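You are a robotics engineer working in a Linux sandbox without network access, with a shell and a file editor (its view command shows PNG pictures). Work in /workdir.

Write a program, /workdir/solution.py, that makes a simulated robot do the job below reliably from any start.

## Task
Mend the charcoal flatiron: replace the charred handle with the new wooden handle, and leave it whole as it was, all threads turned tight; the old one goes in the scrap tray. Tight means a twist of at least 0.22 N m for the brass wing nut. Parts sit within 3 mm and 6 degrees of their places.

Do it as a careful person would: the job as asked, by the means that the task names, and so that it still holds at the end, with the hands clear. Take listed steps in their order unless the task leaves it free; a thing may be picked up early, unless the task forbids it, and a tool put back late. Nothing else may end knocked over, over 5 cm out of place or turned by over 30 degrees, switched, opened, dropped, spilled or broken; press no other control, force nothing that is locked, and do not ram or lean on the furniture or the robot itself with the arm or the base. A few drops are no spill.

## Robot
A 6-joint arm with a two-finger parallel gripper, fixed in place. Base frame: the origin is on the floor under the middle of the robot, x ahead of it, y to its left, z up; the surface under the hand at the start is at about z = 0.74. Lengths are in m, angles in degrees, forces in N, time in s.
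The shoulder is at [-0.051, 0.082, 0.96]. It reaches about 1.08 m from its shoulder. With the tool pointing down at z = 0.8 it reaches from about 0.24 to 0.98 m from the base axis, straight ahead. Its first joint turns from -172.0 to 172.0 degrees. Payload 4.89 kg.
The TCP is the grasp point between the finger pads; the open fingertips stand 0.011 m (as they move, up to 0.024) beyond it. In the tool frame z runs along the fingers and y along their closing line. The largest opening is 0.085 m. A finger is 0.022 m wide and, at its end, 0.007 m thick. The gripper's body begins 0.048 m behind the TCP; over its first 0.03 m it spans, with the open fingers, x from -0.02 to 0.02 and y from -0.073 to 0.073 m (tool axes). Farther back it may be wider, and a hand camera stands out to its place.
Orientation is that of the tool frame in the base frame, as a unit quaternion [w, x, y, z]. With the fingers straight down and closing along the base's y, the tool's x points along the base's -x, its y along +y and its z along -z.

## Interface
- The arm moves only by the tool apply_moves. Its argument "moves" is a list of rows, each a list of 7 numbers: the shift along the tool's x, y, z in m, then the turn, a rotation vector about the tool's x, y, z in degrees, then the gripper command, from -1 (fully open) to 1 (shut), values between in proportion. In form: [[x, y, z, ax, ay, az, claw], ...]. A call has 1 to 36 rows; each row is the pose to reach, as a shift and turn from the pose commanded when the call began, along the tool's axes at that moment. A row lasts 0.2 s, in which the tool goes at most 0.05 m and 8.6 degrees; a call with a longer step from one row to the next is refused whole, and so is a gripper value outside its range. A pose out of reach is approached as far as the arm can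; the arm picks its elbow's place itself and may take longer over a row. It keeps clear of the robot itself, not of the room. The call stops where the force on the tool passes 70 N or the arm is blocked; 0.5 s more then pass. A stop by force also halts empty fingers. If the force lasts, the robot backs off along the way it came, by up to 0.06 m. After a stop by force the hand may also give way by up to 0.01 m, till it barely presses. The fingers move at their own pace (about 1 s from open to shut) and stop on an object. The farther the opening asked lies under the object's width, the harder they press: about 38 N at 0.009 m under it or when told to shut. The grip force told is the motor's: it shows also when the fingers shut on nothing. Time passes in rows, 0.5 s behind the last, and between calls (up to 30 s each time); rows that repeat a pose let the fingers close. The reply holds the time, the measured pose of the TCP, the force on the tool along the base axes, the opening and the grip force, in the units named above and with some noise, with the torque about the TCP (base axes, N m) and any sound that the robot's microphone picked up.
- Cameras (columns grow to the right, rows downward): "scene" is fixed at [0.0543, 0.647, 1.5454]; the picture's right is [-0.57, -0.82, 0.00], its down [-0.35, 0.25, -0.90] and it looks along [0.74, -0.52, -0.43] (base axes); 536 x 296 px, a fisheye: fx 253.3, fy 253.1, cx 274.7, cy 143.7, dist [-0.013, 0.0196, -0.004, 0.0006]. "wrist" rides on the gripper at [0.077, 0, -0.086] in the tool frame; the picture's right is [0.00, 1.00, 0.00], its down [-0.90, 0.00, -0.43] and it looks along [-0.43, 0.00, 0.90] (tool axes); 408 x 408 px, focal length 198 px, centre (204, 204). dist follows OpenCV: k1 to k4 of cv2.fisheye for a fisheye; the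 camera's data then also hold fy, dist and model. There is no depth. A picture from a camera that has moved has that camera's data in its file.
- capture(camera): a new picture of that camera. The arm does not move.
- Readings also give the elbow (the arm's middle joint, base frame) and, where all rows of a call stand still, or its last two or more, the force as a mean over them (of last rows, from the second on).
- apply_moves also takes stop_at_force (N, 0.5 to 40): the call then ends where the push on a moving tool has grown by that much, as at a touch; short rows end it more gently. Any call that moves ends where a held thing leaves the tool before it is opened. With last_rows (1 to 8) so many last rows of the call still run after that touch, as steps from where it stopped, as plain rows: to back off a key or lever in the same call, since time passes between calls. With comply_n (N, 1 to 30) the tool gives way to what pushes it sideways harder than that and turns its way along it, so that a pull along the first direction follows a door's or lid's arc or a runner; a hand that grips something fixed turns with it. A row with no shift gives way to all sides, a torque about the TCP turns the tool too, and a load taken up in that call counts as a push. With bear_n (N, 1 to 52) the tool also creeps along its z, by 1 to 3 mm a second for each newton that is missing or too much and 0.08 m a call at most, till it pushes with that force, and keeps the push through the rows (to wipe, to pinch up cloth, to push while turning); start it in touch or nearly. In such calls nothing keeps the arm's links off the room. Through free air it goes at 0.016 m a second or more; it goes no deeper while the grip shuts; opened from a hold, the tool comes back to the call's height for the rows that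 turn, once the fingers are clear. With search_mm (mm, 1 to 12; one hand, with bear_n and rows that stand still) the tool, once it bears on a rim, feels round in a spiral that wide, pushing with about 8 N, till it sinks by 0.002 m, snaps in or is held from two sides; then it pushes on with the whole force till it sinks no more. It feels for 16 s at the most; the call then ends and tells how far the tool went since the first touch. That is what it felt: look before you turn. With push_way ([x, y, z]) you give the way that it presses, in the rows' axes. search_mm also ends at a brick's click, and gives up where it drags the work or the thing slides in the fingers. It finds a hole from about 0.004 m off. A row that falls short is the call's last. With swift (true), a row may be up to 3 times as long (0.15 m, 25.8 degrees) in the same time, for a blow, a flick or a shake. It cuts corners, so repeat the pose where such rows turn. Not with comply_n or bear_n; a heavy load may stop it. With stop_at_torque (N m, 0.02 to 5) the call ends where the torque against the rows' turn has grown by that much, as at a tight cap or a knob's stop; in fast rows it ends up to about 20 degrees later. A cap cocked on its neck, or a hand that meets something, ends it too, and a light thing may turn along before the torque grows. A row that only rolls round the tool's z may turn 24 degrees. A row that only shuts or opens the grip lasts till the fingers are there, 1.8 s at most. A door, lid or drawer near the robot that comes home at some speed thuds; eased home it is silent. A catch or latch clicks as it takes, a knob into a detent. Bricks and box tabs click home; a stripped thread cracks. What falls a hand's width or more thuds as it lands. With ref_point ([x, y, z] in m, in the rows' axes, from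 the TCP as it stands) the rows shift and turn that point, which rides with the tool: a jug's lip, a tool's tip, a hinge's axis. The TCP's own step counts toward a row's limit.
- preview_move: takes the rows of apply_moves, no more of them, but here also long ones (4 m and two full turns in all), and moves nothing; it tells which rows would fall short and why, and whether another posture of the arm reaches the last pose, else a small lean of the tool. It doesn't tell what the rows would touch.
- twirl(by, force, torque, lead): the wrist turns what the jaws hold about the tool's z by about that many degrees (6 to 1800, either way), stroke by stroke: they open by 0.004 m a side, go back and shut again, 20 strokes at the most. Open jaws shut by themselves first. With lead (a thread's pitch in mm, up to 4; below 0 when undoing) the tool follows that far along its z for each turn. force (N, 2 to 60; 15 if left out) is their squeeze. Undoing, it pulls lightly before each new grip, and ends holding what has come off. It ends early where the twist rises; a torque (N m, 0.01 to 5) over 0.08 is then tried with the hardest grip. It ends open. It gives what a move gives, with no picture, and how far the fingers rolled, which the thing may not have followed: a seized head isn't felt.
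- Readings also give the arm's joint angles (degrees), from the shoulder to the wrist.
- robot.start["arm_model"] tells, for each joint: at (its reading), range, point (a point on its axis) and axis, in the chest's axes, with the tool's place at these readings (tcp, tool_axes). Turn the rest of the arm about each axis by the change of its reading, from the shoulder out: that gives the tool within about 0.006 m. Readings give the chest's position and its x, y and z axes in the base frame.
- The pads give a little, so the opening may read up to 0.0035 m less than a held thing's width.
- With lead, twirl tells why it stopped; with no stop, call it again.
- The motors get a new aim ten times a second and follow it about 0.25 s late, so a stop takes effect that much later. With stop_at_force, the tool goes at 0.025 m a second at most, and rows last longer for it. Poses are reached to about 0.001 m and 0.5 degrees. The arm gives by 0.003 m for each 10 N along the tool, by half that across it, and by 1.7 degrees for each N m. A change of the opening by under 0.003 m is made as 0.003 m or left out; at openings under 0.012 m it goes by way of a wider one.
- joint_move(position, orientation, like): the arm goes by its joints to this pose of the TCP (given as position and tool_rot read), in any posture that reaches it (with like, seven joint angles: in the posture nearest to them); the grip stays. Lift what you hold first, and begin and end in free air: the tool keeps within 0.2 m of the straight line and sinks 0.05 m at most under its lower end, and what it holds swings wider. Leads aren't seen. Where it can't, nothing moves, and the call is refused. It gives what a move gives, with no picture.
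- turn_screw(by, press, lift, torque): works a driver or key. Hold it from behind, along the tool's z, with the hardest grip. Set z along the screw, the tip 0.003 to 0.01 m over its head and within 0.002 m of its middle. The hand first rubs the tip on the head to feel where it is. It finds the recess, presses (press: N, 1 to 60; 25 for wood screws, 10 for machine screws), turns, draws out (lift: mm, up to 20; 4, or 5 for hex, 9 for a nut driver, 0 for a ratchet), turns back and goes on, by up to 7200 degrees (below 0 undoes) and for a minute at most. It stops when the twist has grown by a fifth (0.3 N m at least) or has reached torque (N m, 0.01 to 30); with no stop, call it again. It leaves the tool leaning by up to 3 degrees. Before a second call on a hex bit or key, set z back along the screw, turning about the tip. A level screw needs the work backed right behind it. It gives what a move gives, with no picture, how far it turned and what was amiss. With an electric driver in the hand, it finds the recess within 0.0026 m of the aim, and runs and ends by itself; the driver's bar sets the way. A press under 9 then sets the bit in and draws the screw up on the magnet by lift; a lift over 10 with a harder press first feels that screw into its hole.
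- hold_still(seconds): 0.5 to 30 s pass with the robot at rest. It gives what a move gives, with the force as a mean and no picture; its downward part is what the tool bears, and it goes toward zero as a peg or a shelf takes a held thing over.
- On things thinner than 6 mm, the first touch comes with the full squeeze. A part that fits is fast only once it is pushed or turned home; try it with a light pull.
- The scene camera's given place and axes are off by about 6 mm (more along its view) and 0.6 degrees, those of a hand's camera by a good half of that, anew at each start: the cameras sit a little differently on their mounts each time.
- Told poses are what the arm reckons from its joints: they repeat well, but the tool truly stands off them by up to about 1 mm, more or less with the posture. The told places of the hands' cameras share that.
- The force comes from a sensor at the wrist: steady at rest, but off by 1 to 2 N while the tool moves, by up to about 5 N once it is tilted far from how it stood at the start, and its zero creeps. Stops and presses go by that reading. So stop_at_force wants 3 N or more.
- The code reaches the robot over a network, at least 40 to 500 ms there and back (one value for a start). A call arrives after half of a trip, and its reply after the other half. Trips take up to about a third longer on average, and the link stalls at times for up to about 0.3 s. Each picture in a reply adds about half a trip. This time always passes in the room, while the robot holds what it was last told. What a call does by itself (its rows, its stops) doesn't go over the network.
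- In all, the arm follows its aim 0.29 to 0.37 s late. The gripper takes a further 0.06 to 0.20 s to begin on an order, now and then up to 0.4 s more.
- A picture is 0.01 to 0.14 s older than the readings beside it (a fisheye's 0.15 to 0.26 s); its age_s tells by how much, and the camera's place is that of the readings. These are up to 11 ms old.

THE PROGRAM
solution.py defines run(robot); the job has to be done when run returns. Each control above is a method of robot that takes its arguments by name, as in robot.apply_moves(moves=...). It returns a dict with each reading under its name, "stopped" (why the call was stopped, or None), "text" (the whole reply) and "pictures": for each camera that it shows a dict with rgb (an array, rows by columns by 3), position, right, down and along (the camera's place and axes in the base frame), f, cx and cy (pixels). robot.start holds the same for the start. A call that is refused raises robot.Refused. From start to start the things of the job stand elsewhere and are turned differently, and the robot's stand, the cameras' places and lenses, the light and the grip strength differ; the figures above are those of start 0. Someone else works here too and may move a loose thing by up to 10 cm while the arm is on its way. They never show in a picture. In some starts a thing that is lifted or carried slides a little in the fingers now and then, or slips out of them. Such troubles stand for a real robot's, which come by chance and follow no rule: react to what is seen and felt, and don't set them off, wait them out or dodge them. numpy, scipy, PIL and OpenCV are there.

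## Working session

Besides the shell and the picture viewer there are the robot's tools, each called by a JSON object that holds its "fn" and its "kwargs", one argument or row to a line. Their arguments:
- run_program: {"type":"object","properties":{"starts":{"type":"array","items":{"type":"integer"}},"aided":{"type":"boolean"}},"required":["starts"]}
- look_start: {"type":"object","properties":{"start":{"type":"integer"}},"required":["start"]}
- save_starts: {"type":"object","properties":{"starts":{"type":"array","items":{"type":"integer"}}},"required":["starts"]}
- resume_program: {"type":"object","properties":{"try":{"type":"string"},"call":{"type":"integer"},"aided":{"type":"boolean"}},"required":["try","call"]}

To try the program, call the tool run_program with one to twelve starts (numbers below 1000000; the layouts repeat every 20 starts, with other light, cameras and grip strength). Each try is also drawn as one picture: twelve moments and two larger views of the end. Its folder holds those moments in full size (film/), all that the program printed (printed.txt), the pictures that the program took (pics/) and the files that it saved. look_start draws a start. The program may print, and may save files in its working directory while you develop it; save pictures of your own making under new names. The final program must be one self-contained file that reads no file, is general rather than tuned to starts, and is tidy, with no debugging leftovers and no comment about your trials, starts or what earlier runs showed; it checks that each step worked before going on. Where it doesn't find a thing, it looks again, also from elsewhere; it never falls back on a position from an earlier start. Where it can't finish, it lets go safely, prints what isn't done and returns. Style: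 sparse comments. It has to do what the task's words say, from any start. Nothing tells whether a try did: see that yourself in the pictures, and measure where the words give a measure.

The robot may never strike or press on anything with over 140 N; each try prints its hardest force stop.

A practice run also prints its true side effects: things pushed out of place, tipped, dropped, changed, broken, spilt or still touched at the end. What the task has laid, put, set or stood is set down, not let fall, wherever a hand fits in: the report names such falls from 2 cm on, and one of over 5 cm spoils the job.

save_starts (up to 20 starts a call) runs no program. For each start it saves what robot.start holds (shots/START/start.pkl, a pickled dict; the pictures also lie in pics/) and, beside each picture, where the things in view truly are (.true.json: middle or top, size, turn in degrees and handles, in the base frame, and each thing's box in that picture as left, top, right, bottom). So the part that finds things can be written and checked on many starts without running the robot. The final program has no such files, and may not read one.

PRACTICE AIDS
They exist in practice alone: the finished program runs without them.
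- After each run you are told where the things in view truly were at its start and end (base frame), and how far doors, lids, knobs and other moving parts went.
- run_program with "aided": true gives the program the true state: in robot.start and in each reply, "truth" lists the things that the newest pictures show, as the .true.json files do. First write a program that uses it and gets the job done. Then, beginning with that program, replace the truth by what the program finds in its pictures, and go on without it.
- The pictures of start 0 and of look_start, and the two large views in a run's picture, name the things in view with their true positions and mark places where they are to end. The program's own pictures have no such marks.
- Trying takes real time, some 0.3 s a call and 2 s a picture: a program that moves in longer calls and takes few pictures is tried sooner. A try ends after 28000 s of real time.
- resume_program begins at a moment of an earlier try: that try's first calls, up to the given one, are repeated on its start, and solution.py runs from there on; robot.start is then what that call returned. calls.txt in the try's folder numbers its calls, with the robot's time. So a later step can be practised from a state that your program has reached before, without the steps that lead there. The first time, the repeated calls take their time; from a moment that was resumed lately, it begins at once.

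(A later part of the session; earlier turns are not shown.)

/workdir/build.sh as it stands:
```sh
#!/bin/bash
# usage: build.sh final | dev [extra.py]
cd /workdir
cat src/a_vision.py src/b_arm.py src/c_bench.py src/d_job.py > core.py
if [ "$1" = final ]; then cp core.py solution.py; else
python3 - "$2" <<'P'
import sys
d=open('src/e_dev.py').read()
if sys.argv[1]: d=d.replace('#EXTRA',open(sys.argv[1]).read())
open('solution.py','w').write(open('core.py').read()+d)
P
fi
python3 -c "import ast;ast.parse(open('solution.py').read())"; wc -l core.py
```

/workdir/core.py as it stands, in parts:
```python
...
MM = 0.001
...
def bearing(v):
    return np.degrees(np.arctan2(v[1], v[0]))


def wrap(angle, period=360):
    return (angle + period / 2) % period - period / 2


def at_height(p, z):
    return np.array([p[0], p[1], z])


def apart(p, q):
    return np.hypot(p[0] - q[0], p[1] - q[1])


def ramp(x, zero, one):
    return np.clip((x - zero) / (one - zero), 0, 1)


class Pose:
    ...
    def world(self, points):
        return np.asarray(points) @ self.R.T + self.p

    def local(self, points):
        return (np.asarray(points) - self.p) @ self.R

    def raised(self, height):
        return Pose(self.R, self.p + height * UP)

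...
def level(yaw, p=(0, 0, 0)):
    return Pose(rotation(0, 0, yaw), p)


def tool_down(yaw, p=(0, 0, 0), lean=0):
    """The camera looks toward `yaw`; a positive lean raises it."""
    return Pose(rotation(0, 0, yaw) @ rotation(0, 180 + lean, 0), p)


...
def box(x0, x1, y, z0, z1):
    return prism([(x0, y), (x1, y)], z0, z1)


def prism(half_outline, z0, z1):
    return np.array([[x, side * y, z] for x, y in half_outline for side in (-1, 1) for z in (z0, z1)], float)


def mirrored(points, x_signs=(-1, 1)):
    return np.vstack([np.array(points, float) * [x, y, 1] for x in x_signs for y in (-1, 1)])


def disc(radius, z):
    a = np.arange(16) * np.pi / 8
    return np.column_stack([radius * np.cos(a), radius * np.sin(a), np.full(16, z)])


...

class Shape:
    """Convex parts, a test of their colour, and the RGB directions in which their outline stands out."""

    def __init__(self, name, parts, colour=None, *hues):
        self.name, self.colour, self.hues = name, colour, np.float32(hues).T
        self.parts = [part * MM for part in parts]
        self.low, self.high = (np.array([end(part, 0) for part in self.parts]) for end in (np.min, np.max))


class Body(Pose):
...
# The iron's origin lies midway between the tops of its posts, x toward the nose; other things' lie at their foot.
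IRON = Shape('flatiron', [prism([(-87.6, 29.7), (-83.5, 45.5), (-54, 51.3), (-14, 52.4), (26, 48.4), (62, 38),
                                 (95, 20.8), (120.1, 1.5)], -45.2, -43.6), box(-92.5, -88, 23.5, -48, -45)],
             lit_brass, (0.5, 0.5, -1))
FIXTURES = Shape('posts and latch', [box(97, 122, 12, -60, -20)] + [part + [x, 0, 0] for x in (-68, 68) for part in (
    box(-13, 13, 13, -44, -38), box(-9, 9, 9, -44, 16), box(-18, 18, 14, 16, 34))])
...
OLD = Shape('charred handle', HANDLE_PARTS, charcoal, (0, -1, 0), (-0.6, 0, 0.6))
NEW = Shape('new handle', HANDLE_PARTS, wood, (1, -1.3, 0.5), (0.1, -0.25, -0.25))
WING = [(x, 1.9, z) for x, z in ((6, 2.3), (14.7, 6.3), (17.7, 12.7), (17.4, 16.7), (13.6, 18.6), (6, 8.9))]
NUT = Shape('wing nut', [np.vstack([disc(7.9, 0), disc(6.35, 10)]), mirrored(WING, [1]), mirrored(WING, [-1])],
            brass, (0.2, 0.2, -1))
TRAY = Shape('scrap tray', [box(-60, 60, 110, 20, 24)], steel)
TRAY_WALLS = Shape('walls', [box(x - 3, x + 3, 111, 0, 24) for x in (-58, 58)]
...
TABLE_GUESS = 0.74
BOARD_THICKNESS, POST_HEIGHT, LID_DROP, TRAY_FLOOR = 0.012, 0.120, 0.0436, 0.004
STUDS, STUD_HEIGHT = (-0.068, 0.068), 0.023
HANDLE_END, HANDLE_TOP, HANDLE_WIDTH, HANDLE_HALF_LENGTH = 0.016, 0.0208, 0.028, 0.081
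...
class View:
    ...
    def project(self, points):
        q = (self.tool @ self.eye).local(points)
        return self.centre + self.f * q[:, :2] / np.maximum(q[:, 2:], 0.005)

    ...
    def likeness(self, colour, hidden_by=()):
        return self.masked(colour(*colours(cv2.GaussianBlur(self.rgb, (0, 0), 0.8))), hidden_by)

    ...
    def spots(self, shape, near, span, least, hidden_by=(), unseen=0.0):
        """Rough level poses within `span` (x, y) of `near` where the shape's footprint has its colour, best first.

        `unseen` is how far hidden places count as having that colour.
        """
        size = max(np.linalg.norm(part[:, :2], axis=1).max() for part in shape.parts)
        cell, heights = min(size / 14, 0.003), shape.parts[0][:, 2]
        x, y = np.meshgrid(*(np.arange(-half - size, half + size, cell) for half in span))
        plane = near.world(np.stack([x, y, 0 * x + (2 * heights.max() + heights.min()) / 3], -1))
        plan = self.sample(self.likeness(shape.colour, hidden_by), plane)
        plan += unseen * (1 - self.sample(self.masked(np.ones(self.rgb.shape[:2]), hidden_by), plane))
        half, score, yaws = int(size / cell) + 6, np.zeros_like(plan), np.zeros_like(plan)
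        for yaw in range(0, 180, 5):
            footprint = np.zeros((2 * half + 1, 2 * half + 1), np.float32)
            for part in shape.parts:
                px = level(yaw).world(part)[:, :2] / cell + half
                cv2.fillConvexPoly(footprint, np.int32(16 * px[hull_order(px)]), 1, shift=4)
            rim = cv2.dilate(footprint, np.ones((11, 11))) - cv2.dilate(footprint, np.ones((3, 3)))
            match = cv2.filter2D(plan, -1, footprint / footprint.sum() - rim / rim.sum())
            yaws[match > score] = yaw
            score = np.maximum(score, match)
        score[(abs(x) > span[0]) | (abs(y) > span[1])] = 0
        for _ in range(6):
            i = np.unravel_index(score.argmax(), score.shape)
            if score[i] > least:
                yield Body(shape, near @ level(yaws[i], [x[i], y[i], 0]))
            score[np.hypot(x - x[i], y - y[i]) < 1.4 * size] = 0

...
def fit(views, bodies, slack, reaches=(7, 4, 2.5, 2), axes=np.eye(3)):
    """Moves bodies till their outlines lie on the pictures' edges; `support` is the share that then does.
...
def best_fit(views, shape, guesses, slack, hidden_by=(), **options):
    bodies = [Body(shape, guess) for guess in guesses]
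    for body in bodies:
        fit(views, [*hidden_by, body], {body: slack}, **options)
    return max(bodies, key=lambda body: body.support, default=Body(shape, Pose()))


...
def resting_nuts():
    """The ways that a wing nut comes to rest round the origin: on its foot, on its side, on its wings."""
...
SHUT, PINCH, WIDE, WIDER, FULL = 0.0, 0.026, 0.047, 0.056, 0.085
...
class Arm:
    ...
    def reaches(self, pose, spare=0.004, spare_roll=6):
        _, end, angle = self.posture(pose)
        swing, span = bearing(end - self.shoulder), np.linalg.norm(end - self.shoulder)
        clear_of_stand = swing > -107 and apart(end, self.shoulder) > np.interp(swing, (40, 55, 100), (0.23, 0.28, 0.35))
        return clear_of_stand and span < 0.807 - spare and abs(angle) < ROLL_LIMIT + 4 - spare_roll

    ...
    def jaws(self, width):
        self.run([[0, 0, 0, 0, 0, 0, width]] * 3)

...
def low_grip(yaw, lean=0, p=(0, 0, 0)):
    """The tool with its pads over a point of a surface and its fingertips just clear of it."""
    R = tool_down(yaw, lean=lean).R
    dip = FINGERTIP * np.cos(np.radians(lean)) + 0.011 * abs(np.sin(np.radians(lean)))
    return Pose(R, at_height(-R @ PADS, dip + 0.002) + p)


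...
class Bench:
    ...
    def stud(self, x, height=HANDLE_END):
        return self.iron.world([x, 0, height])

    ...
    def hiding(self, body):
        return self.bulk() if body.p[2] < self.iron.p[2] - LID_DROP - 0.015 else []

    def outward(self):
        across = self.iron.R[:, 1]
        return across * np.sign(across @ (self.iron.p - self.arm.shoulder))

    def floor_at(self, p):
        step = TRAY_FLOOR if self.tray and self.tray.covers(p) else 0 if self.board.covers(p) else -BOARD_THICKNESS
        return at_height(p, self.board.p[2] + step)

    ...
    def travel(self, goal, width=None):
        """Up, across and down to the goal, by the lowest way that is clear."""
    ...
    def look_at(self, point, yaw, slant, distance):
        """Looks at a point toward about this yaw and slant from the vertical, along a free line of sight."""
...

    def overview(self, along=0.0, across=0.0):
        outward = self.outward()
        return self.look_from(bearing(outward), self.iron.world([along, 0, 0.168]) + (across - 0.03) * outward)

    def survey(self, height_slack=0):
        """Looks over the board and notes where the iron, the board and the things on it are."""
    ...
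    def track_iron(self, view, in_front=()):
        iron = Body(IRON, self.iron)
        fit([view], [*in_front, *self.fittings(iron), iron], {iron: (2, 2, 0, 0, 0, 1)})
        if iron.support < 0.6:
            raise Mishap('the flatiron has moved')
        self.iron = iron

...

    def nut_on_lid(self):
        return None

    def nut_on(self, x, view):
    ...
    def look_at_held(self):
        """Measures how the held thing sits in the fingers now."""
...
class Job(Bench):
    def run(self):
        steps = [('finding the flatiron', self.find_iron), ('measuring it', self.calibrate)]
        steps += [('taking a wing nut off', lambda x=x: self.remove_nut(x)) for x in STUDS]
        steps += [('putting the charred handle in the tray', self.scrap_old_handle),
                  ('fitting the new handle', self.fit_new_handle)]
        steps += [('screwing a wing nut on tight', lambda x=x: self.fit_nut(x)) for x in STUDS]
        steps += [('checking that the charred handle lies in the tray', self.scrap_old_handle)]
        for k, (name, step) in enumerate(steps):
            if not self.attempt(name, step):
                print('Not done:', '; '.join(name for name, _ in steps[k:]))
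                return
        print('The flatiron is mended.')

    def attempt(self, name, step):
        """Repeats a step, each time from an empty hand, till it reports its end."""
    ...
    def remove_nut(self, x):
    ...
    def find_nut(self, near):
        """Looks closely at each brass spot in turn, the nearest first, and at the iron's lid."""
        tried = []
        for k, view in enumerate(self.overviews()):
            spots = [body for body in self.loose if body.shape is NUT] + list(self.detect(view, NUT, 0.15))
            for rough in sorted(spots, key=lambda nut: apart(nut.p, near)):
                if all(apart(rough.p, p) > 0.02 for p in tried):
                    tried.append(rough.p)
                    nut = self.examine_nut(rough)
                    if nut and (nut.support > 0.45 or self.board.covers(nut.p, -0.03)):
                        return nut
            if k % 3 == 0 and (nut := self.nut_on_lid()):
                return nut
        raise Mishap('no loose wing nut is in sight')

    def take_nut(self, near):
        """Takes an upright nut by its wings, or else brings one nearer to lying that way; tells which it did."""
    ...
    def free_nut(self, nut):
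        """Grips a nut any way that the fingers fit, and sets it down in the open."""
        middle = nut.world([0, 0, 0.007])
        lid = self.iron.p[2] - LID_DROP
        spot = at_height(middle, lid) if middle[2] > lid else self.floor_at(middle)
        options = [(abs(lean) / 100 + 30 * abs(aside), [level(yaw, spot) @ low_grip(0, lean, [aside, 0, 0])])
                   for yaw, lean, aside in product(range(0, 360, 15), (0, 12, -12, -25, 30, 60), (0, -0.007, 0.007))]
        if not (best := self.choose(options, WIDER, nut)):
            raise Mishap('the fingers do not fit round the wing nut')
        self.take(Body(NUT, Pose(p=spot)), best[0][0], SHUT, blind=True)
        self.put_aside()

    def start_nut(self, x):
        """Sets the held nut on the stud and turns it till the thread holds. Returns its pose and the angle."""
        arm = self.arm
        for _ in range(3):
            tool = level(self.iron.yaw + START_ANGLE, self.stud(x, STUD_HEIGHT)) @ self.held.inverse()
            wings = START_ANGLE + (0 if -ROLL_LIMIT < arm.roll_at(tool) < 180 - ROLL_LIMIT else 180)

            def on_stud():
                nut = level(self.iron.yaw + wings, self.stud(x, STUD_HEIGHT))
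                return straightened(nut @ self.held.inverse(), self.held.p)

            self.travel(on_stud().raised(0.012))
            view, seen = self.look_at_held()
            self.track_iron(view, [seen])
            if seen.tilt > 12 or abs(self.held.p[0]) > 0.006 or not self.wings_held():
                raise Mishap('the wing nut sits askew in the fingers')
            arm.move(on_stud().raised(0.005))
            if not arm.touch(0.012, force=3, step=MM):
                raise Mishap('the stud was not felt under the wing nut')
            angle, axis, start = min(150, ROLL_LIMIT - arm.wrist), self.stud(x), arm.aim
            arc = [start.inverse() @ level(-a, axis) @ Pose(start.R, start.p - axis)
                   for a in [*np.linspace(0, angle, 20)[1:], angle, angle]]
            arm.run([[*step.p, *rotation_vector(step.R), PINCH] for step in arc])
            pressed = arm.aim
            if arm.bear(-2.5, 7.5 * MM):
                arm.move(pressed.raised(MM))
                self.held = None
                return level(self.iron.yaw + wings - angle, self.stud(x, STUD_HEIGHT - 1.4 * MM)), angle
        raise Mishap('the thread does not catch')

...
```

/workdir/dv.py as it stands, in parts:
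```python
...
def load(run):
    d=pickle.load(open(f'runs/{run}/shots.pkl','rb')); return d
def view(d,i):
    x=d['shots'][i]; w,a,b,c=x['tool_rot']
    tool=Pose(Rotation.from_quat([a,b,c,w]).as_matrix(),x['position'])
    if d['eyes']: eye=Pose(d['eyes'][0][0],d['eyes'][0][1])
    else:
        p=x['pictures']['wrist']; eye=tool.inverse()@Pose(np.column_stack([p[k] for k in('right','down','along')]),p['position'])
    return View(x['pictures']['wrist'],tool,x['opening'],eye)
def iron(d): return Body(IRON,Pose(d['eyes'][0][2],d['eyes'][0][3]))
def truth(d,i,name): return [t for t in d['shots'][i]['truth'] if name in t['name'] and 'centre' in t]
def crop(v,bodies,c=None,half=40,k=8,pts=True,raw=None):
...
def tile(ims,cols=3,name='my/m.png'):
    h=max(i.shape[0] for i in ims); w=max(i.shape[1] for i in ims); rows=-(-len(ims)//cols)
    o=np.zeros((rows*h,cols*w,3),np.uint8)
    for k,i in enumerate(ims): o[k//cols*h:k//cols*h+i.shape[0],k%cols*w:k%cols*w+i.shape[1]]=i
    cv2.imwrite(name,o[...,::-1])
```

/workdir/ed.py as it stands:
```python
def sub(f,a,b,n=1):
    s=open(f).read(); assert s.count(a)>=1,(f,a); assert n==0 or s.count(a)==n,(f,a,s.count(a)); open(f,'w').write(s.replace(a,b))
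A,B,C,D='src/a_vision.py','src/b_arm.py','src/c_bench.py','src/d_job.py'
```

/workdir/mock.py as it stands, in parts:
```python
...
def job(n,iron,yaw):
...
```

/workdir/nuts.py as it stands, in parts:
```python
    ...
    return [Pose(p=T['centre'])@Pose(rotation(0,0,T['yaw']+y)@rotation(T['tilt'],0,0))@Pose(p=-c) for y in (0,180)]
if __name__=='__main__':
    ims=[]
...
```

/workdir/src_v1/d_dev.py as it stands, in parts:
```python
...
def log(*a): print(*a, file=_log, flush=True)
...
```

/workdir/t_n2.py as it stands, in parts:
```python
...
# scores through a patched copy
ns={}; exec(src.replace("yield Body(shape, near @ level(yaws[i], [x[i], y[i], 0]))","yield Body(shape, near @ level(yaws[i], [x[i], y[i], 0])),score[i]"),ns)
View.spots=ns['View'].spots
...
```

View /workdir/my/m.png

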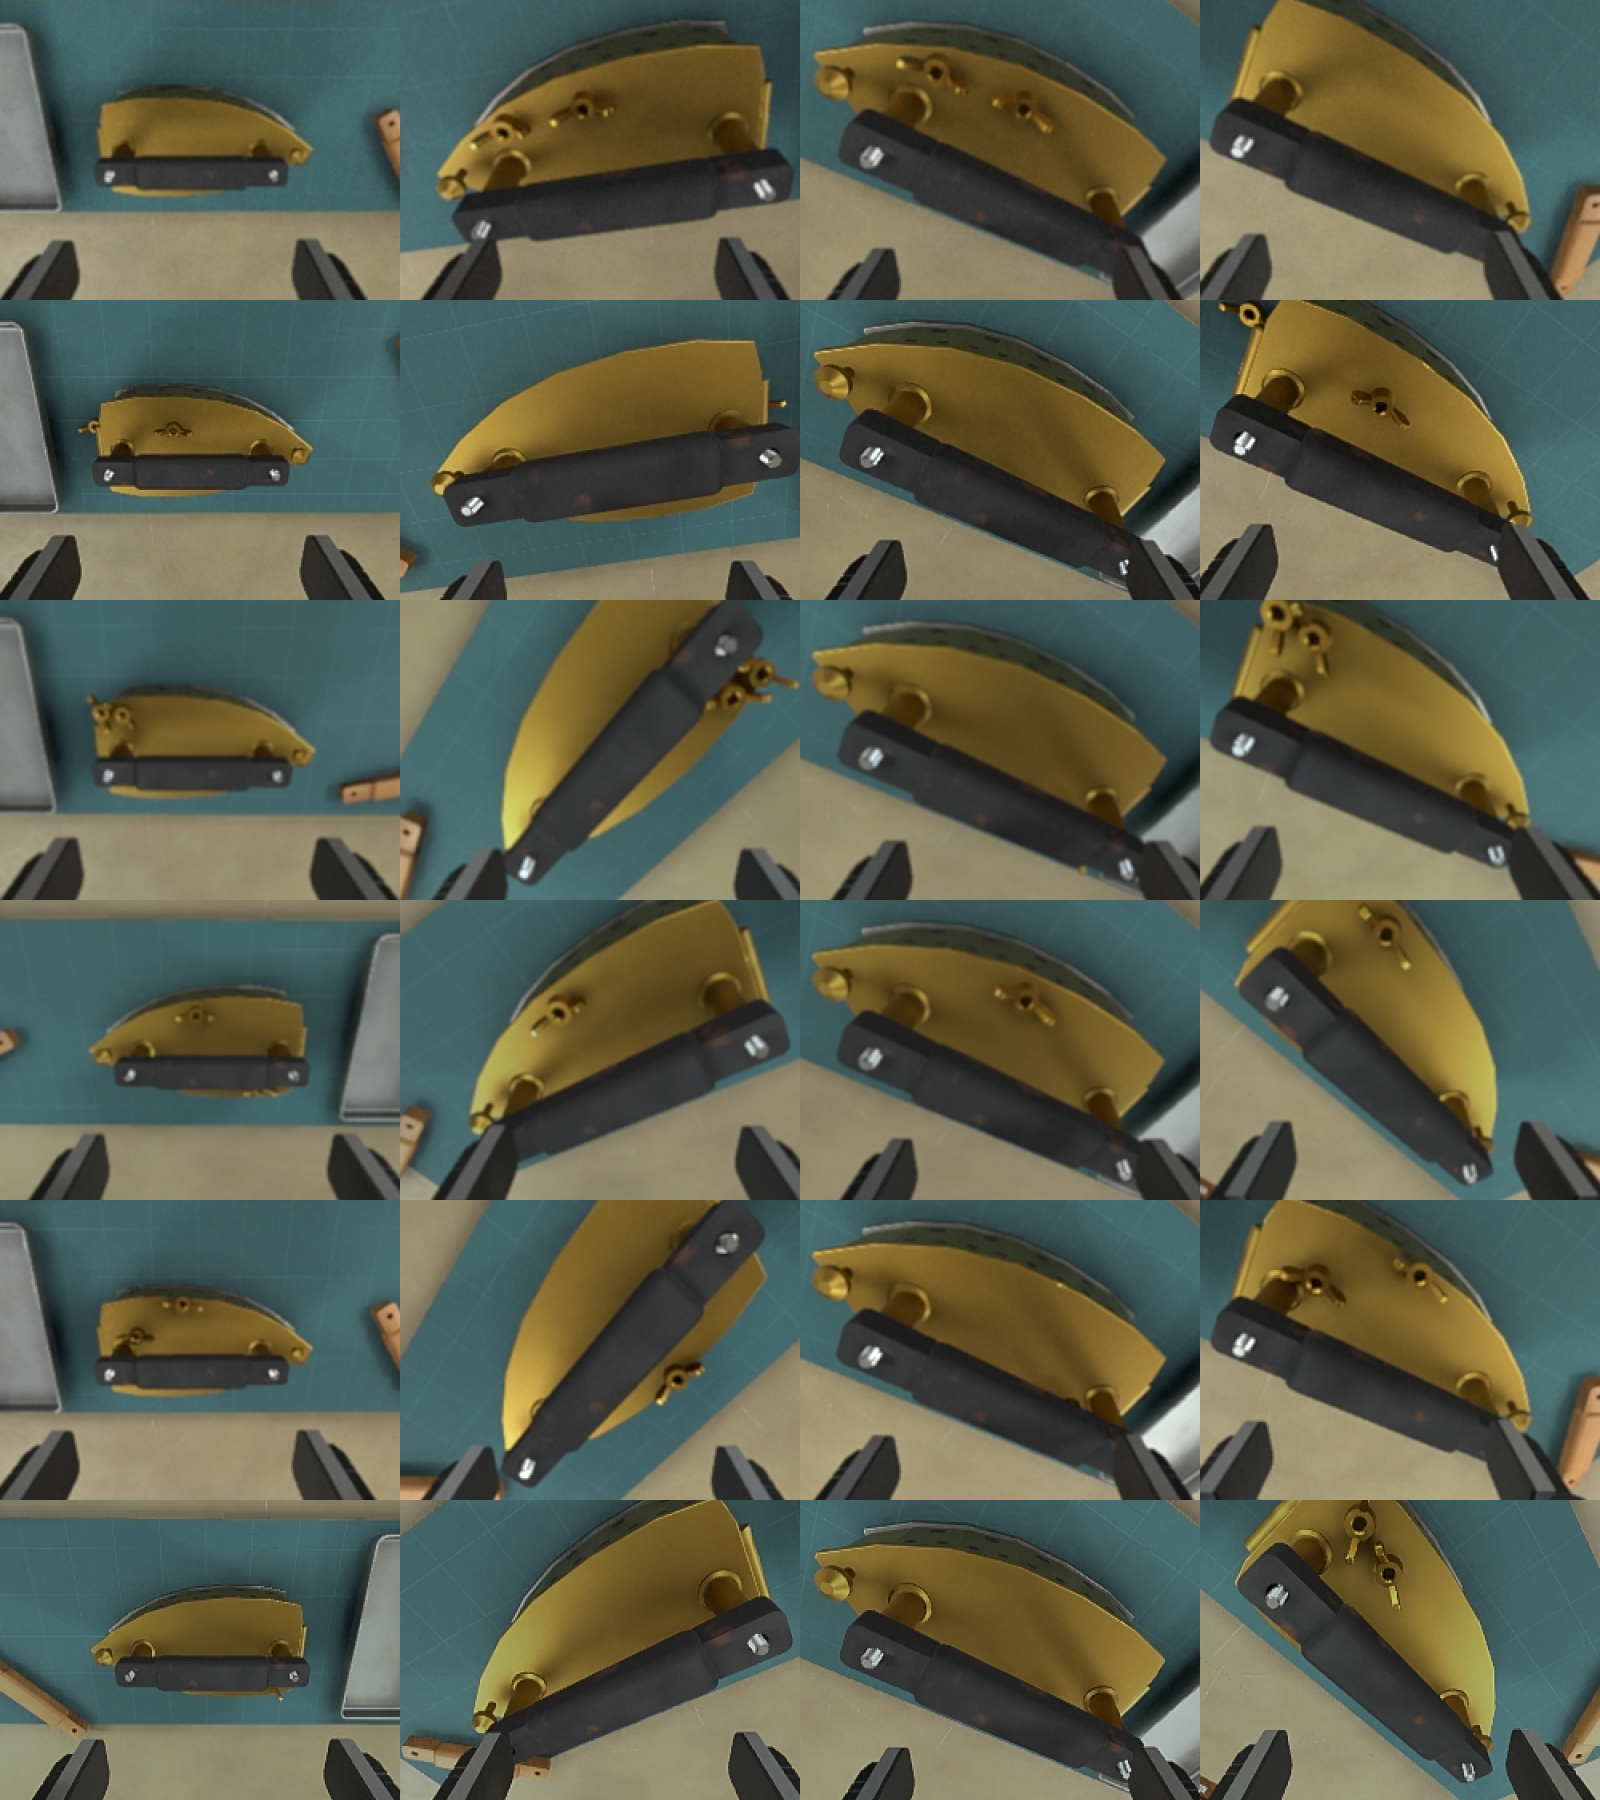

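```bash
cd /workdir && ./build.sh dev >/dev/null && cat > t_lid2.py <<'E'
from dv import *
import glob,re,sys
def uneven(red, yellow, light):
    smooth = cv2.medianBlur(np.uint8(np.clip(light, 0, 255)), 25).astype(np.float32)
    return ramp(abs(light - smooth) / (smooth + 10), 0.05, 0.14) * ramp(yellow,0.15,0.25)
STRAY=Shape('wing nut',[p/MM for p in NUT.parts],uneven,(.4,.4,0),(-.4,-.4,0))
ns={}; exec(open('core.py').read().replace("yield Body(shape, near @ level(yaws[i], [x[i], y[i], 0]))","yield Body(shape, near @ level(yaws[i], [x[i], y[i], 0])),score[i]"),ns)
sp=ns['View'].spots
def cases():
  for r in sorted(glob.glob('runs/020_*')):
    d=load(r[5:]); I=iron(d)
    ids=[i for i,x in enumerate(d['shots']) if x['tag'].startswith(('overview','look_at.'))]
    for g in (ids[:5],ids[5:]):
        T={}
        for i in g:
            for t in truth(d,i,'nut'): T[tuple(np.round(np.array(t['centre'])*200))]=t
        vs=[view(d,i) for i in g]; I2=Body(IRON,I); fit(vs,[Body(OLD,I),I2],{I2:(2,2,0,0,0,1)})
        yield r[-2:],I2,vs,[t for t in T.values() if .82<t['centre'][2]<.86]
if __name__=='__main__':
  ims=[]
  for r,I,vs,T in cases():
    hid=[Body(FIXTURES,I),Body(OLD,I)]
    print(r,[np.round(I.local(t['centre'])[:2]*1000).astype(int).tolist() for t in T],end=': ')
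    for k,v in enumerate(vs):
        S=[(b,s) for b,s in sp(v,STRAY,I.raised(-.042),(.1,.052),.15,hid)]
        print('|',*[f"{'T' if any(apart(b.p,t['centre'])<.012 for t in T) else 'f'}{s:.2f}" for b,s in S],end=' ')
        if r in('54','59') and len(T)==2: ims.append(crop(v,[],c=v.project(I.world([[0.01,0,-.04]]))[0],half=120,k=1,raw=255*v.likeness(uneven,hid)))
    print()
  tile(ims,5)
E
python3 t_lid2.py
```

```text
50 [[60, -27]]: | f0.48 f0.46 f0.44 f0.41 f0.32 f0.18 | T0.60 f0.45 f0.42 f0.41 f0.33 f0.28 | f0.55 T0.43 f0.30 f0.26 f0.22 f0.21 | f0.33 f0.28 f0.25 f0.20 f0.15 | f0.38 f0.24 f0.21 f0.18 
50 [[13, -32], [61, -27]]: | f0.50 f0.47 f0.44 f0.35 f0.32 f0.18 | T0.61 T0.58 f0.44 f0.41 f0.38 f0.31 | f0.53 T0.48 T0.45 f0.34 f0.28 f0.23 | f0.35 f0.28 f0.26 f0.19 f0.17 | f0.37 f0.22 f0.21 f0.18 
51 [[-48, -33]]: | f0.46 f0.45 f0.37 f0.35 f0.30 f0.24 | T0.57 f0.53 f0.23 f0.18 f0.17 f0.17 | T0.63 f0.34 f0.34 f0.31 f0.26 f0.26 | f0.35 f0.29 f0.26 f0.24 f0.21 f0.19 | f0.36 f0.22 f0.21 f0.19 f0.18 f0.17 
51 [[45, -32], [-48, -33]]: | f0.49 f0.44 f0.41 f0.37 f0.29 f0.29 | T0.56 f0.52 f0.51 T0.38 f0.27 f0.26 | T0.64 f0.50 f0.46 f0.37 f0.35 f0.25 | f0.34 f0.30 f0.26 f0.24 f0.21 f0.18 | f0.34 f0.22 f0.20 f0.19 f0.17 f0.16 
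52 []: | f0.53 f0.49 f0.43 f0.42 f0.33 f0.28 | f0.31 f0.19 f0.19 f0.17 | f0.41 f0.38 f0.32 f0.23 f0.22 f0.22 | f0.52 f0.30 f0.29 f0.27 f0.22 f0.21 | f0.41 f0.23 f0.21 f0.21 f0.18 f0.17 
52 [[-16, 22]]: | f0.65 T0.53 f0.52 f0.50 f0.39 f0.36 | f0.26 f0.20 f0.18 f0.16 | f0.41 f0.39 f0.31 f0.24 f0.22 f0.19 | T0.66 f0.51 f0.31 f0.30 f0.26 f0.23 | T0.63 f0.40 f0.32 f0.23 f0.23 f0.20 
53 [[-40, 22]]: | T0.72 f0.48 f0.44 f0.37 f0.35 f0.31 | f0.44 f0.42 f0.31 f0.28 f0.23 f0.15 | f0.36 f0.30 f0.29 f0.28 f0.22 f0.22 | T0.75 f0.35 f0.26 f0.22 f0.19 f0.15 | T0.79 f0.33 f0.22 f0.18 f0.15 
53 [[-40, 22], [-49, -33]]: | T0.67 f0.54 f0.52 f0.34 f0.33 f0.27 | T0.49 f0.43 f0.41 f0.33 f0.26 f0.25 | T0.49 f0.40 f0.32 f0.31 f0.26 f0.25 | T0.77 f0.34 f0.26 f0.21 f0.17 f0.17 | T0.79 f0.33 f0.20 f0.20 f0.18 
54 [[-81, 39]]: | T0.53 f0.30 f0.30 f0.23 f0.23 f0.20 | f0.56 f0.19 f0.16 | f0.29 f0.29 f0.26 f0.24 f0.20 f0.18 | T0.62 f0.29 f0.29 f0.25 f0.18 | T0.57 f0.42 f0.33 f0.23 f0.21 
54 [[-62, 37], [-81, 39]]: | T0.52 f0.38 T0.38 f0.30 f0.26 f0.23 | f0.54 f0.18 f0.16 f0.15 | f0.30 f0.26 f0.25 f0.24 f0.19 f0.19 | T0.63 T0.39 f0.32 f0.26 f0.24 f0.19 | T0.53 T0.53 f0.38 f0.26 f0.16 
55 [[-64, 38]]: | f0.49 f0.48 f0.37 f0.34 f0.33 f0.33 | f0.53 f0.42 f0.31 f0.29 f0.26 f0.23 | f0.37 f0.34 f0.28 f0.21 f0.20 f0.19 | T0.57 f0.30 f0.27 f0.26 f0.21 f0.17 | T0.58 f0.36 f0.31 f0.15 
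55 [[1, 18], [-64, 38]]: | f0.46 f0.44 f0.38 f0.38 f0.36 f0.29 | f0.51 f0.40 f0.30 f0.30 f0.27 f0.24 | f0.33 f0.32 f0.29 f0.23 f0.19 | T0.63 T0.60 f0.30 f0.27 f0.27 f0.19 | T0.59 T0.58 f0.33 f0.32 f0.25 f0.16 
56 [[14, -37]]: | f0.50 f0.48 f0.41 f0.37 f0.36 f0.32 | f0.57 f0.52 f0.42 f0.40 f0.30 f0.23 | f0.41 f0.35 f0.27 f0.27 f0.24 f0.21 | f0.32 f0.16 | f0.32 f0.21 f0.20 f0.20 f0.15 
56 [[-51, 40], [14, -37]]: | f0.50 f0.44 f0.39 f0.33 f0.32 f0.25 | f0.57 f0.53 f0.42 f0.39 f0.32 f0.21 | f0.40 f0.34 f0.27 f0.27 f0.26 f0.17 | T0.58 f0.31 f0.22 f0.18 | f0.49 T0.47 f0.33 f0.18 
57 []: | f0.41 f0.37 f0.33 f0.32 f0.29 f0.26 | f0.48 f0.19 f0.19 f0.16 | f0.39 f0.30 f0.25 f0.25 f0.21 f0.21 | f0.34 f0.28 f0.21 f0.21 f0.17 | f0.37 f0.23 f0.20 f0.19 
57 [[45, -14]]: | f0.39 f0.39 f0.36 f0.34 f0.19 f0.19 | f0.68 f0.49 f0.21 f0.18 f0.15 | T0.49 f0.39 f0.38 f0.27 f0.26 f0.21 | f0.35 f0.29 f0.21 f0.20 f0.18 f0.16 | T0.37 f0.36 f0.21 f0.18 
58 [[-54, 35]]: | f0.63 f0.46 T0.44 f0.41 f0.30 f0.28 | f0.25 f0.19 f0.16 | T0.24 f0.20 f0.18 f0.17 | T0.55 f0.33 f0.25 f0.24 f0.17 f0.16 | T0.59 f0.45 f0.33 f0.22 f0.18 
58 [[53, 17], [-54, 35]]: | f0.62 f0.56 f0.52 T0.47 f0.38 f0.33 | f0.25 f0.18 f0.16 | T0.25 f0.19 f0.19 f0.15 | T0.60 T0.54 f0.34 f0.29 f0.25 | T0.58 f0.52 f0.42 f0.33 f0.18 f0.18 
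59 [[-52, 18]]: | T0.68 f0.59 f0.42 f0.29 f0.28 f0.22 | f0.54 f0.25 f0.23 | f0.35 f0.34 f0.24 f0.20 f0.19 f0.19 | T0.53 f0.32 f0.26 f0.25 f0.20 f0.18 | T0.53 f0.34 f0.25 f0.22 
59 [[-6, 47], [-52, 18]]: | T0.68 f0.61 f0.52 T0.43 f0.33 f0.29 | f0.60 T0.57 f0.23 f0.23 f0.21 | f0.36 f0.35 f0.28 f0.20 f0.19 f0.18 | T0.57 T0.51 f0.32 f0.27 f0.25 f0.22 | T0.51 T0.51 f0.32 f0.24 f0.22 f0.19 
61 [[-60, 33]]: | f0.47 f0.43 f0.40 f0.38 f0.32 f0.28 | f0.54 f0.40 f0.26 f0.24 f0.18 f0.17 | f0.36 f0.31 f0.26 f0.26 f0.20 f0.16 | T0.56 f0.31 f0.17 f0.15 | f0.65 f0.47 f0.29 f0.20 f0.18 f0.17 
61 [[-34, 28], [-61, 32]]: | f0.50 f0.44 f0.41 f0.33 f0.32 f0.24 | f0.53 f0.40 f0.27 f0.24 f0.16 | f0.36 f0.32 f0.26 f0.25 f0.18 f0.16 | T0.51 T0.50 f0.40 f0.15 f0.15 | T0.64 T0.57 f0.28 f0.23 
65 [[46, 16]]: | T0.55 f0.50 f0.46 f0.43 f0.38 f0.30 | f0.45 f0.20 f0.17 f0.15 | f0.31 f0.30 f0.30 f0.22 f0.17 f0.16 | T0.58 f0.39 f0.29 | T0.55 f0.31 f0.24 f0.22 f0.21 f0.20 
65 [[-28, 31], [46, 16]]: | f0.66 f0.60 T0.53 T0.50 f0.43 f0.38 | f0.51 f0.18 T0.17 f0.16 f0.15 | f0.23 f0.18 f0.17 f0.15 | T0.62 T0.59 f0.30 f0.27 f0.17 | T0.64 T0.52 f0.31 f0.30 f0.25 f0.21 
```

View /workdir/my/m.png

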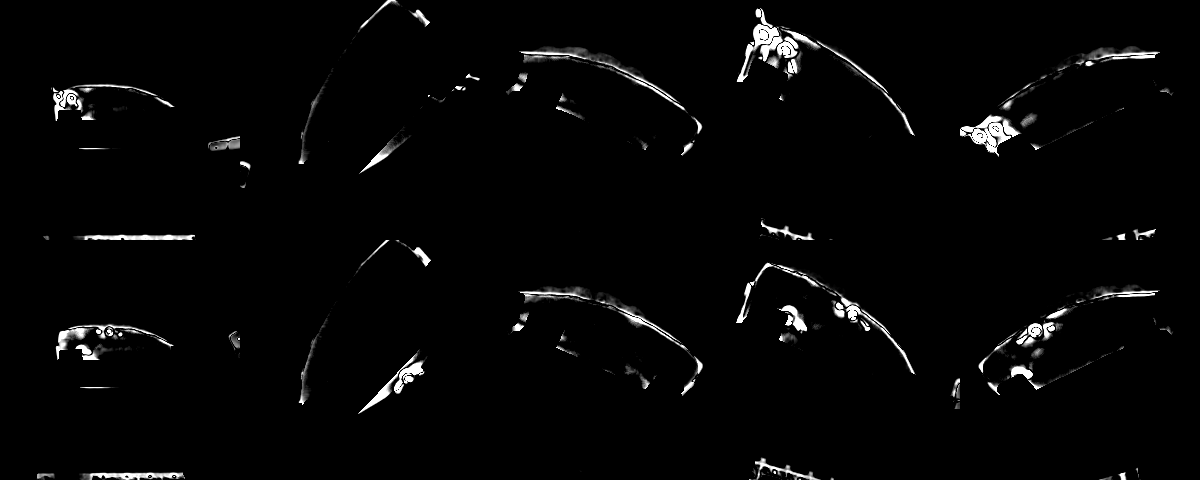

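```bash
cd /workdir && python3 - <<'E'
s=open('t_lid2.py').read()
s=s.replace(s[s.index('def uneven'):s.index('STRAY=')],'''def uneven(red, yellow, light):
    return ramp(np.hypot(*np.gradient(np.log(light + 20))), 0.025, 0.06)
O=[(-87.6, 29.7), (-83.5, 45.5), (-54, 51.3), (-14, 52.4), (26, 48.4), (62, 38),(95, 20.8), (120.1, 1.5)]
O=[(-87.6,0)]+O
RIM=Shape('rim',[np.array([[k*x,side*k*y,-43] for x,y in edge for k in (.94,3)]) for edge in zip(O,O[1:]) for side in (-1,1)])
''').replace("hid=[Body(FIXTURES,I),","hid=[Body(RIM,I),Body(FIXTURES,I),").replace("(.1,.052),.15","(.1,.052),.08").replace("if r in('54','59')","if r in('56','59','57')")
open('t_lid2.py','w').write(s)
E
python3 t_lid2.py
```

```text
50 [[60, -27]]: | | T0.72 f0.19 f0.08 | T0.60 f0.08 | | f0.31 f0.19 f0.14 
50 [[13, -32], [61, -27]]: | | T0.66 T0.65 f0.13 | T0.59 T0.59 f0.12 f0.09 | | f0.34 f0.20 f0.15 f0.08 
51 [[-48, -33]]: | | T0.61 f0.35 f0.09 | T0.67 | | f0.31 f0.19 f0.15 
51 [[45, -32], [-48, -33]]: | | T0.75 T0.63 f0.29 f0.09 f0.08 | T0.66 T0.59 f0.09 f0.09 | | f0.30 f0.20 f0.14 
52 []: | | f0.09 | | | f0.32 f0.20 f0.17 f0.09 
52 [[-16, 22]]: | T0.76 f0.12 | | | T0.65 f0.11 | T0.65 f0.26 f0.19 f0.09 
53 [[-40, 22]]: | T0.72 | f0.10 | | T0.72 | T0.74 f0.26 f0.10 
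53 [[-40, 22], [-49, -33]]: | T0.73 | T0.60 f0.12 f0.11 | T0.63 f0.26 | T0.75 | T0.73 f0.25 f0.09 
54 [[-81, 39]]: | T0.29 | | | T0.38 | f0.27 f0.25 f0.16 f0.15 
54 [[-62, 37], [-81, 39]]: | T0.63 | | | T0.61 f0.14 f0.08 f0.08 | T0.61 f0.27 f0.23 f0.14 
55 [[-64, 38]]: | f0.10 | f0.24 | | T0.65 | T0.64 f0.26 f0.18 f0.18 
55 [[1, 18], [-64, 38]]: | f0.11 | f0.21 | | T0.65 T0.64 f0.18 | T0.64 T0.63 f0.17 f0.13 f0.11 f0.09 
56 [[14, -37]]: | T0.58 f0.12 | T0.71 f0.23 f0.17 | T0.62 f0.14 | f0.23 | f0.30 f0.23 f0.14 
56 [[-51, 40], [14, -37]]: | T0.49 f0.11 f0.10 | T0.71 f0.24 f0.13 | T0.60 f0.15 | T0.59 f0.24 f0.12 | T0.62 f0.31 f0.22 f0.13 f0.11 
57 []: | | f0.33 | | f0.09 | f0.15 
57 [[45, -14]]: | | T0.65 | T0.59 | f0.40 | f0.43 f0.15 
58 [[-54, 35]]: | T0.73 | | | T0.72 | T0.65 f0.36 f0.21 f0.21 
58 [[53, 17], [-54, 35]]: | T0.75 T0.64 f0.09 f0.08 | | | T0.72 T0.55 | T0.65 T0.63 f0.33 f0.19 f0.18 
59 [[-52, 18]]: | T0.65 f0.12 | | | T0.60 | T0.53 f0.19 
59 [[-6, 47], [-52, 18]]: | T0.67 T0.50 f0.14 f0.14 f0.08 | T0.43 | | T0.61 T0.47 f0.13 f0.11 f0.09 | T0.54 T0.49 f0.27 
61 [[-60, 33]]: | | f0.16 | | T0.65 f0.17 f0.13 | T0.63 f0.25 f0.17 f0.09 
61 [[-34, 28], [-61, 32]]: | | f0.16 | | T0.66 T0.61 f0.15 f0.11 | T0.56 T0.55 f0.19 
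65 [[46, 16]]: | T0.69 f0.08 | | | T0.70 | T0.73 f0.35 f0.19 f0.18 f0.10 
65 [[-28, 31], [46, 16]]: | T0.71 T0.63 f0.14 | f0.26 f0.16 | | T0.70 T0.67 f0.14 | T0.70 T0.62 f0.27 f0.19 
```

View /workdir/my/m.png

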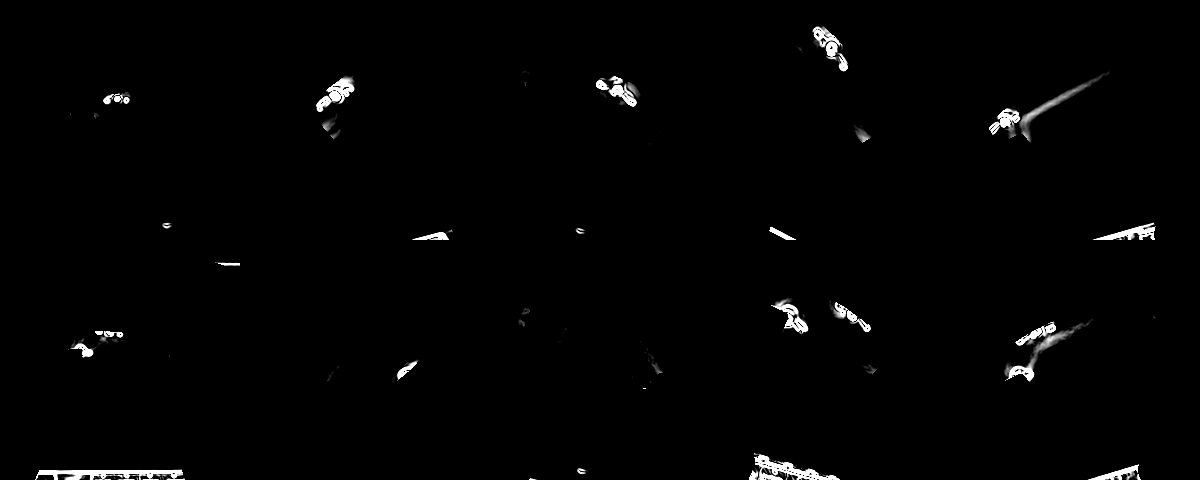

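```bash
cd /workdir && cat > t_lid3.py <<'E'
from t_lid2 import *
import time
for r,I,vs,T in cases():
    if r in('51','53','55','58','65') and len(T)<2: continue
    hid=[Body(RIM,I),Body(FIXTURES,I),Body(OLD,I)]
    print(r,end=': ')
    for pair in (vs[1:3],vs[3:5]):
        S=sorted([x for v in pair for x in sp(v,STRAY,I.raised(-.042),(.1,.052),.28,hid)],key=lambda x:-x[1]); done=[]
        for b,s in S:
            if any(apart(b.p,p)<.015 for p in done): continue
            done.append(b.p)
            n=best_fit(pair,STRAY,[Pose(p=b.p)@q for q in resting_nuts()],(4,4,.3,0,0,12),hid[1:])
            t=min(T,key=lambda t:apart(n.p,t['centre']),default=None)
            ok=t and apart(n.p,t['centre'])<.02
            print(f"[{s:.2f} sup{n.support:.2f} t{n.tilt:.0f}", f"d{apart(n.world([0,0,.009]),t['centre'])*1000:.1f} y{wrap(n.yaw-t['yaw'],180):.0f}]" if ok else 'FALSE]',end=' ')
    print()
E
time python3 t_lid3.py
```

```text
50: [0.72 sup0.31 t0 d2.9 y6] [0.31 sup0.10 t180 FALSE] 
50: [0.66 sup0.46 t0 d0.4 y0] [0.65 sup0.35 t97 d1.2 y21] [0.34 sup0.08 t121 FALSE] 
51: [0.75 sup0.32 t0 d3.5 y-14] [0.66 sup0.26 t97 d3.8 y10] [0.29 sup0.14 t180 FALSE] [0.30 sup0.12 t97 FALSE] 
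52: [0.32 sup0.10 t180 FALSE] 
52: [0.65 sup0.64 t0 d0.8 y1] 
53: [0.63 sup0.51 t0 d0.6 y0] [0.75 sup0.46 t0 d1.0 y1] 
54: [0.38 sup0.32 t0 d9.9 y-8] 
54: [0.61 sup0.33 t0 d1.0 y15] 
55: [0.65 sup0.67 t0 d1.0 y0] [0.64 sup0.57 t0 d0.4 y1] 
56: [0.71 sup0.32 t0 d3.9 y10] [0.30 sup0.10 t97 FALSE] 
56: [0.71 sup0.27 t121 d3.3 y-1] [0.62 sup0.28 t0 d0.8 y12] [0.31 sup0.11 t0 FALSE] 
57: [0.33 sup0.11 t0 FALSE] 
57: [0.65 sup0.31 t180 d11.3 y-63] [0.43 sup0.40 t180 d7.4 y15] 
58: [0.72 sup0.34 t0 d0.9 y12] [0.63 sup0.25 t97 d9.6 y70] [0.33 sup0.10 t121 FALSE] 
59: [0.60 sup0.71 t0 d1.5 y-0] 
59: [0.43 sup0.43 t97 d12.1 y67] [0.61 sup0.69 t0 d1.4 y0] [0.49 sup0.24 t97 d8.1 y-50] 
61: [0.65 sup0.52 t0 d1.3 y-1] 
61: [0.66 sup0.54 t0 d1.0 y-0] [0.61 sup0.57 t0 d0.8 y-1] 
65: [0.70 sup0.59 t0 d1.0 y-0] [0.67 sup0.49 t0 d0.8 y2] 
real	0m59.373s
user	0m59.445s
sys	0m0.104s
```

```bash
cd /workdir && python3 - <<'E'
from ed import *
sub(A,'''class Shape:
''','''def uneven(red, yellow, light):
    return ramp(np.hypot(*np.gradient(np.log(light + 20))), 0.025, 0.06)


class Shape:
''')
sub(A,'''IRON = Shape('flatiron', [prism([(-87.6, 29.7), (-83.5, 45.5), (-54, 51.3), (-14, 52.4), (26, 48.4), (62, 38),
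                                 (95, 20.8), (120.1, 1.5)], -45.2, -43.6), box(-92.5, -88, 23.5, -48, -45)],
             lit_brass, (0.5, 0.5, -1))
''','''LID = [(-87.6, 0), (-87.6, 29.7), (-83.5, 45.5), (-54, 51.3), (-14, 52.4), (26, 48.4), (62, 38), (95, 20.8),
       (120.1, 1.5)]
IRON = Shape('flatiron', [prism(LID, -45.2, -43.6), box(-92.5, -88, 23.5, -48, -45)], lit_brass, (0.5, 0.5, -1))
ROUND_LID = Shape('all round the lid', [np.array([(k * x, side * k * y, -43) for x, y in edge for k in (0.94, 3)])
                                        for edge in zip(LID, LID[1:]) for side in (-1, 1)])
''')
sub(A,'''NUT = Shape('wing nut', [np.vstack([disc(7.9, 0), disc(6.35, 10)]), mirrored(WING, [1]), mirrored(WING, [-1])],
            brass, (0.2, 0.2, -1))
''','''NUT_PARTS = [np.vstack([disc(7.9, 0), disc(6.35, 10)]), mirrored(WING, [1]), mirrored(WING, [-1])]
NUT = Shape('wing nut', NUT_PARTS, brass, (0.2, 0.2, -1))
NUT_ON_BRASS = Shape('wing nut', NUT_PARTS, uneven)
''')
sub(A,"0.012, 0.120, 0.0436, 0.004","0.012, 0.120, 0.042, 0.004")
sub(C,'''    def nut_on_lid(self):
        return None
''','''    def nut_on_lid(self, view):
        """On the smooth lid a nut shows as an uneven patch."""
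        self.track_iron(view)
        hidden_by = [Body(ROUND_LID, self.iron), Body(FIXTURES, self.iron), *self.loose]
        spot = next(view.spots(NUT_ON_BRASS, self.iron.raised(-LID_DROP), (0.1, 0.052), 0.37, hidden_by), None)
        return spot and Body(NUT, spot)

    def nut_on_iron(self):
        """Looks at the lid and the handle from both sides."""
        for side in (-30, 30, 150, 210):
            view = self.look_at(self.stud(0, -LID_DROP), bearing(self.outward()) + side, 30, 0.2)
            on_handle = view.spots(NUT, self.iron.raised(HANDLE_TOP), (0.05, 0.004), 0.45)
            if nut := self.nut_on_lid(view) or next(on_handle, None):
                return nut
''')
sub(D,"(nut := self.nut_on_lid())","(nut := self.nut_on_iron())")
E
./build.sh dev; cat > t_map.py <<'E'
from mock import *
import sys
def fmap(j,pts,fn):
    out=''
    for p in pts:
        try: fn(p); out+='#'
        except Mishap as e: out+='.'
    return out
for n,iron,yaw in ((7,(.476,.705),180),(5,(.326,.755),180),(0,(.426,.655),180))[:int(sys.argv[1])]:
    j,f=job(n,iron,yaw); j.loose=[Body(NEW,j.iron)]; j.take=lambda *a,**k:None; j.put_aside=lambda *a:None
    print('layout',n,'lid (rows y, far side first; cols x -80..80)')
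    for y in (-40,-30,-22,-14,0,14,22,30):
        print('%4d'%y,fmap(j,[j.iron.world([x*MM,y*MM,-LID_DROP]) for x in (-75,-50,-25,0,25,50,75)],lambda p:j.free_nut(Body(NUT,Pose(p=p)))),flush=True)
    print('floor')
    for y in (-85,-72,-62,62,72):
        print('%4d'%y,fmap(j,[j.iron.world([x*MM,y*MM,-.12]) for x in (-75,-25,25,75)],lambda p:j.free_nut(Body(NUT,Pose(p=p)))),flush=True)
    print('heel',fmap(j,[j.iron.world([x*MM,y*MM,-.12]) for x in (-103,-113,-130,-150) for y in (-30,0,30)],lambda p:j.free_nut(Body(NUT,Pose(p=p)))),flush=True)
E
time python3 t_map.py 3
```

```text
1355 core.py
layout 7 lid (rows y, far side first; cols x -80..80)
 -40 #######
 -30 .######
 -22 ##...##
 -14 #######
   0 #######
  14 #######
  22 #######
  30 #######
floor
 -85 ####
 -72 .###
 -62 ...#
  62 ####
  72 ####
heel ..#..#.#####
layout 5 lid (rows y, far side first; cols x -80..80)
 -40 #######
 -30 #######
 -22 ##...#.
 -14 #######
   0 #######
  14 #######
  22 #######
  30 #######
floor
 -85 ####
 -72 ####
 -62 #..#
  62 ####
  72 ####
heel .###########
layout 0 lid (rows y, far side first; cols x -80..80)
 -40 #######
 -30 #######
 -22 #######
 -14 #######
   0 #######
  14 #######
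  22 #######
  30 #######
floor
 -85 ####
 -72 ####
 -62 ####
  62 ####
  72 ####
heel ############
real	1m39.494s
user	1m39.386s
sys	0m0.059s
```

```bash
cd /workdir && python3 - <<'E'
from ed import *
sub(D,'''        lid = self.iron.p[2] - LID_DROP
        spot = at_height(middle, lid) if middle[2] > lid else self.floor_at(middle)
        options = [(abs(lean) / 100 + 30 * abs(aside), [level(yaw, spot) @ low_grip(0, lean, [aside, 0, 0])])
                   for yaw, lean, aside in product(range(0, 360, 15), (0, 12, -12, -25, 30, 60), (0, -0.007, 0.007))]
''','''        spot = self.floor_at(middle) if self.hiding(nut) else at_height(middle, nut.p[2])
        ways = product(range(0, 360, 15), (0, 6, -6, 12, -12, -25, 25, 40, 60), (0, -6, 6, -10, 10))
        options = [(abs(lean) / 100 + aside ** 2 / 200, [level(yaw, spot) @ low_grip(0, lean, [aside * MM, 0, 0])])
                   for yaw, lean, aside in ways]
''')
sub(D,'''                  ('fitting the new handle', self.fit_new_handle)]''','''                  ('clearing the lid', self.clear_lid), ('fitting the new handle', self.fit_new_handle)]''')
sub(D,'''    def start_nut(self, x):''','''    def clear_lid(self):
        """A nut that has fallen on the lid is easiest to get at while the handle is off."""
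        if nut := self.nut_on_lid(self.survey()):
            self.free_nut(nut)
        return not nut

    def start_nut(self, x):''')
E
cat > x_lid2.py <<'E'
def main(job):
    arm = job.arm
    seed = int(arm.robot.start['pictures']['wrist']['rgb'].sum()); rng = np.random.default_rng(seed)
    job.attempt('find', job.find_iron); job.attempt('cal', job.calibrate)
    def drop(*a):
        for _ in range(200):
            q = np.array([rng.uniform(-.11, .11), rng.uniform(-.06, .06) * rng.choice([.5, 1]), .085 + rng.uniform(0, .02)])
            tool = tool_down(rng.uniform(0, 360), job.iron.world(q))
            if arm.reaches(tool, .02) and apart(q, [-.068, 0]) > .03 and apart(q, [.068, 0]) > .02: break
        job.travel(tool); job.held = None; arm.jaws(WIDE); log('==== DROP', np.round(q * 1000)); print('drop', np.round(q * 1000), end=' ')
    def nstep():
        if arm.reading['t'] > 760: raise SystemError('time')
        if not job.take_nut(job.iron.p): return False
        job.look_at_held(); log('==== GOT NUT', job.arm.opening); drop(); return True
    job.put_aside = drop
    job.attempt('rm', lambda: job.remove_nut(STUDS[1])); del job.put_aside
    with suppress(SystemError):
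        while job.attempt('test', nstep): print('ok', job.arm.reading['t'])
E
./build.sh dev x_lid2.py; python3 t_map.py 1
```

```text
1361 core.py
layout 7 lid (rows y, far side first; cols x -80..80)
 -40 #######
 -30 #######
 -22 ##.####
 -14 #######
   0 #######
  14 #######
  22 #######
  30 #######
floor
 -85 ####
 -72 ####
 -62 ####
  62 ####
  72 ####
heel ..#..#######
```

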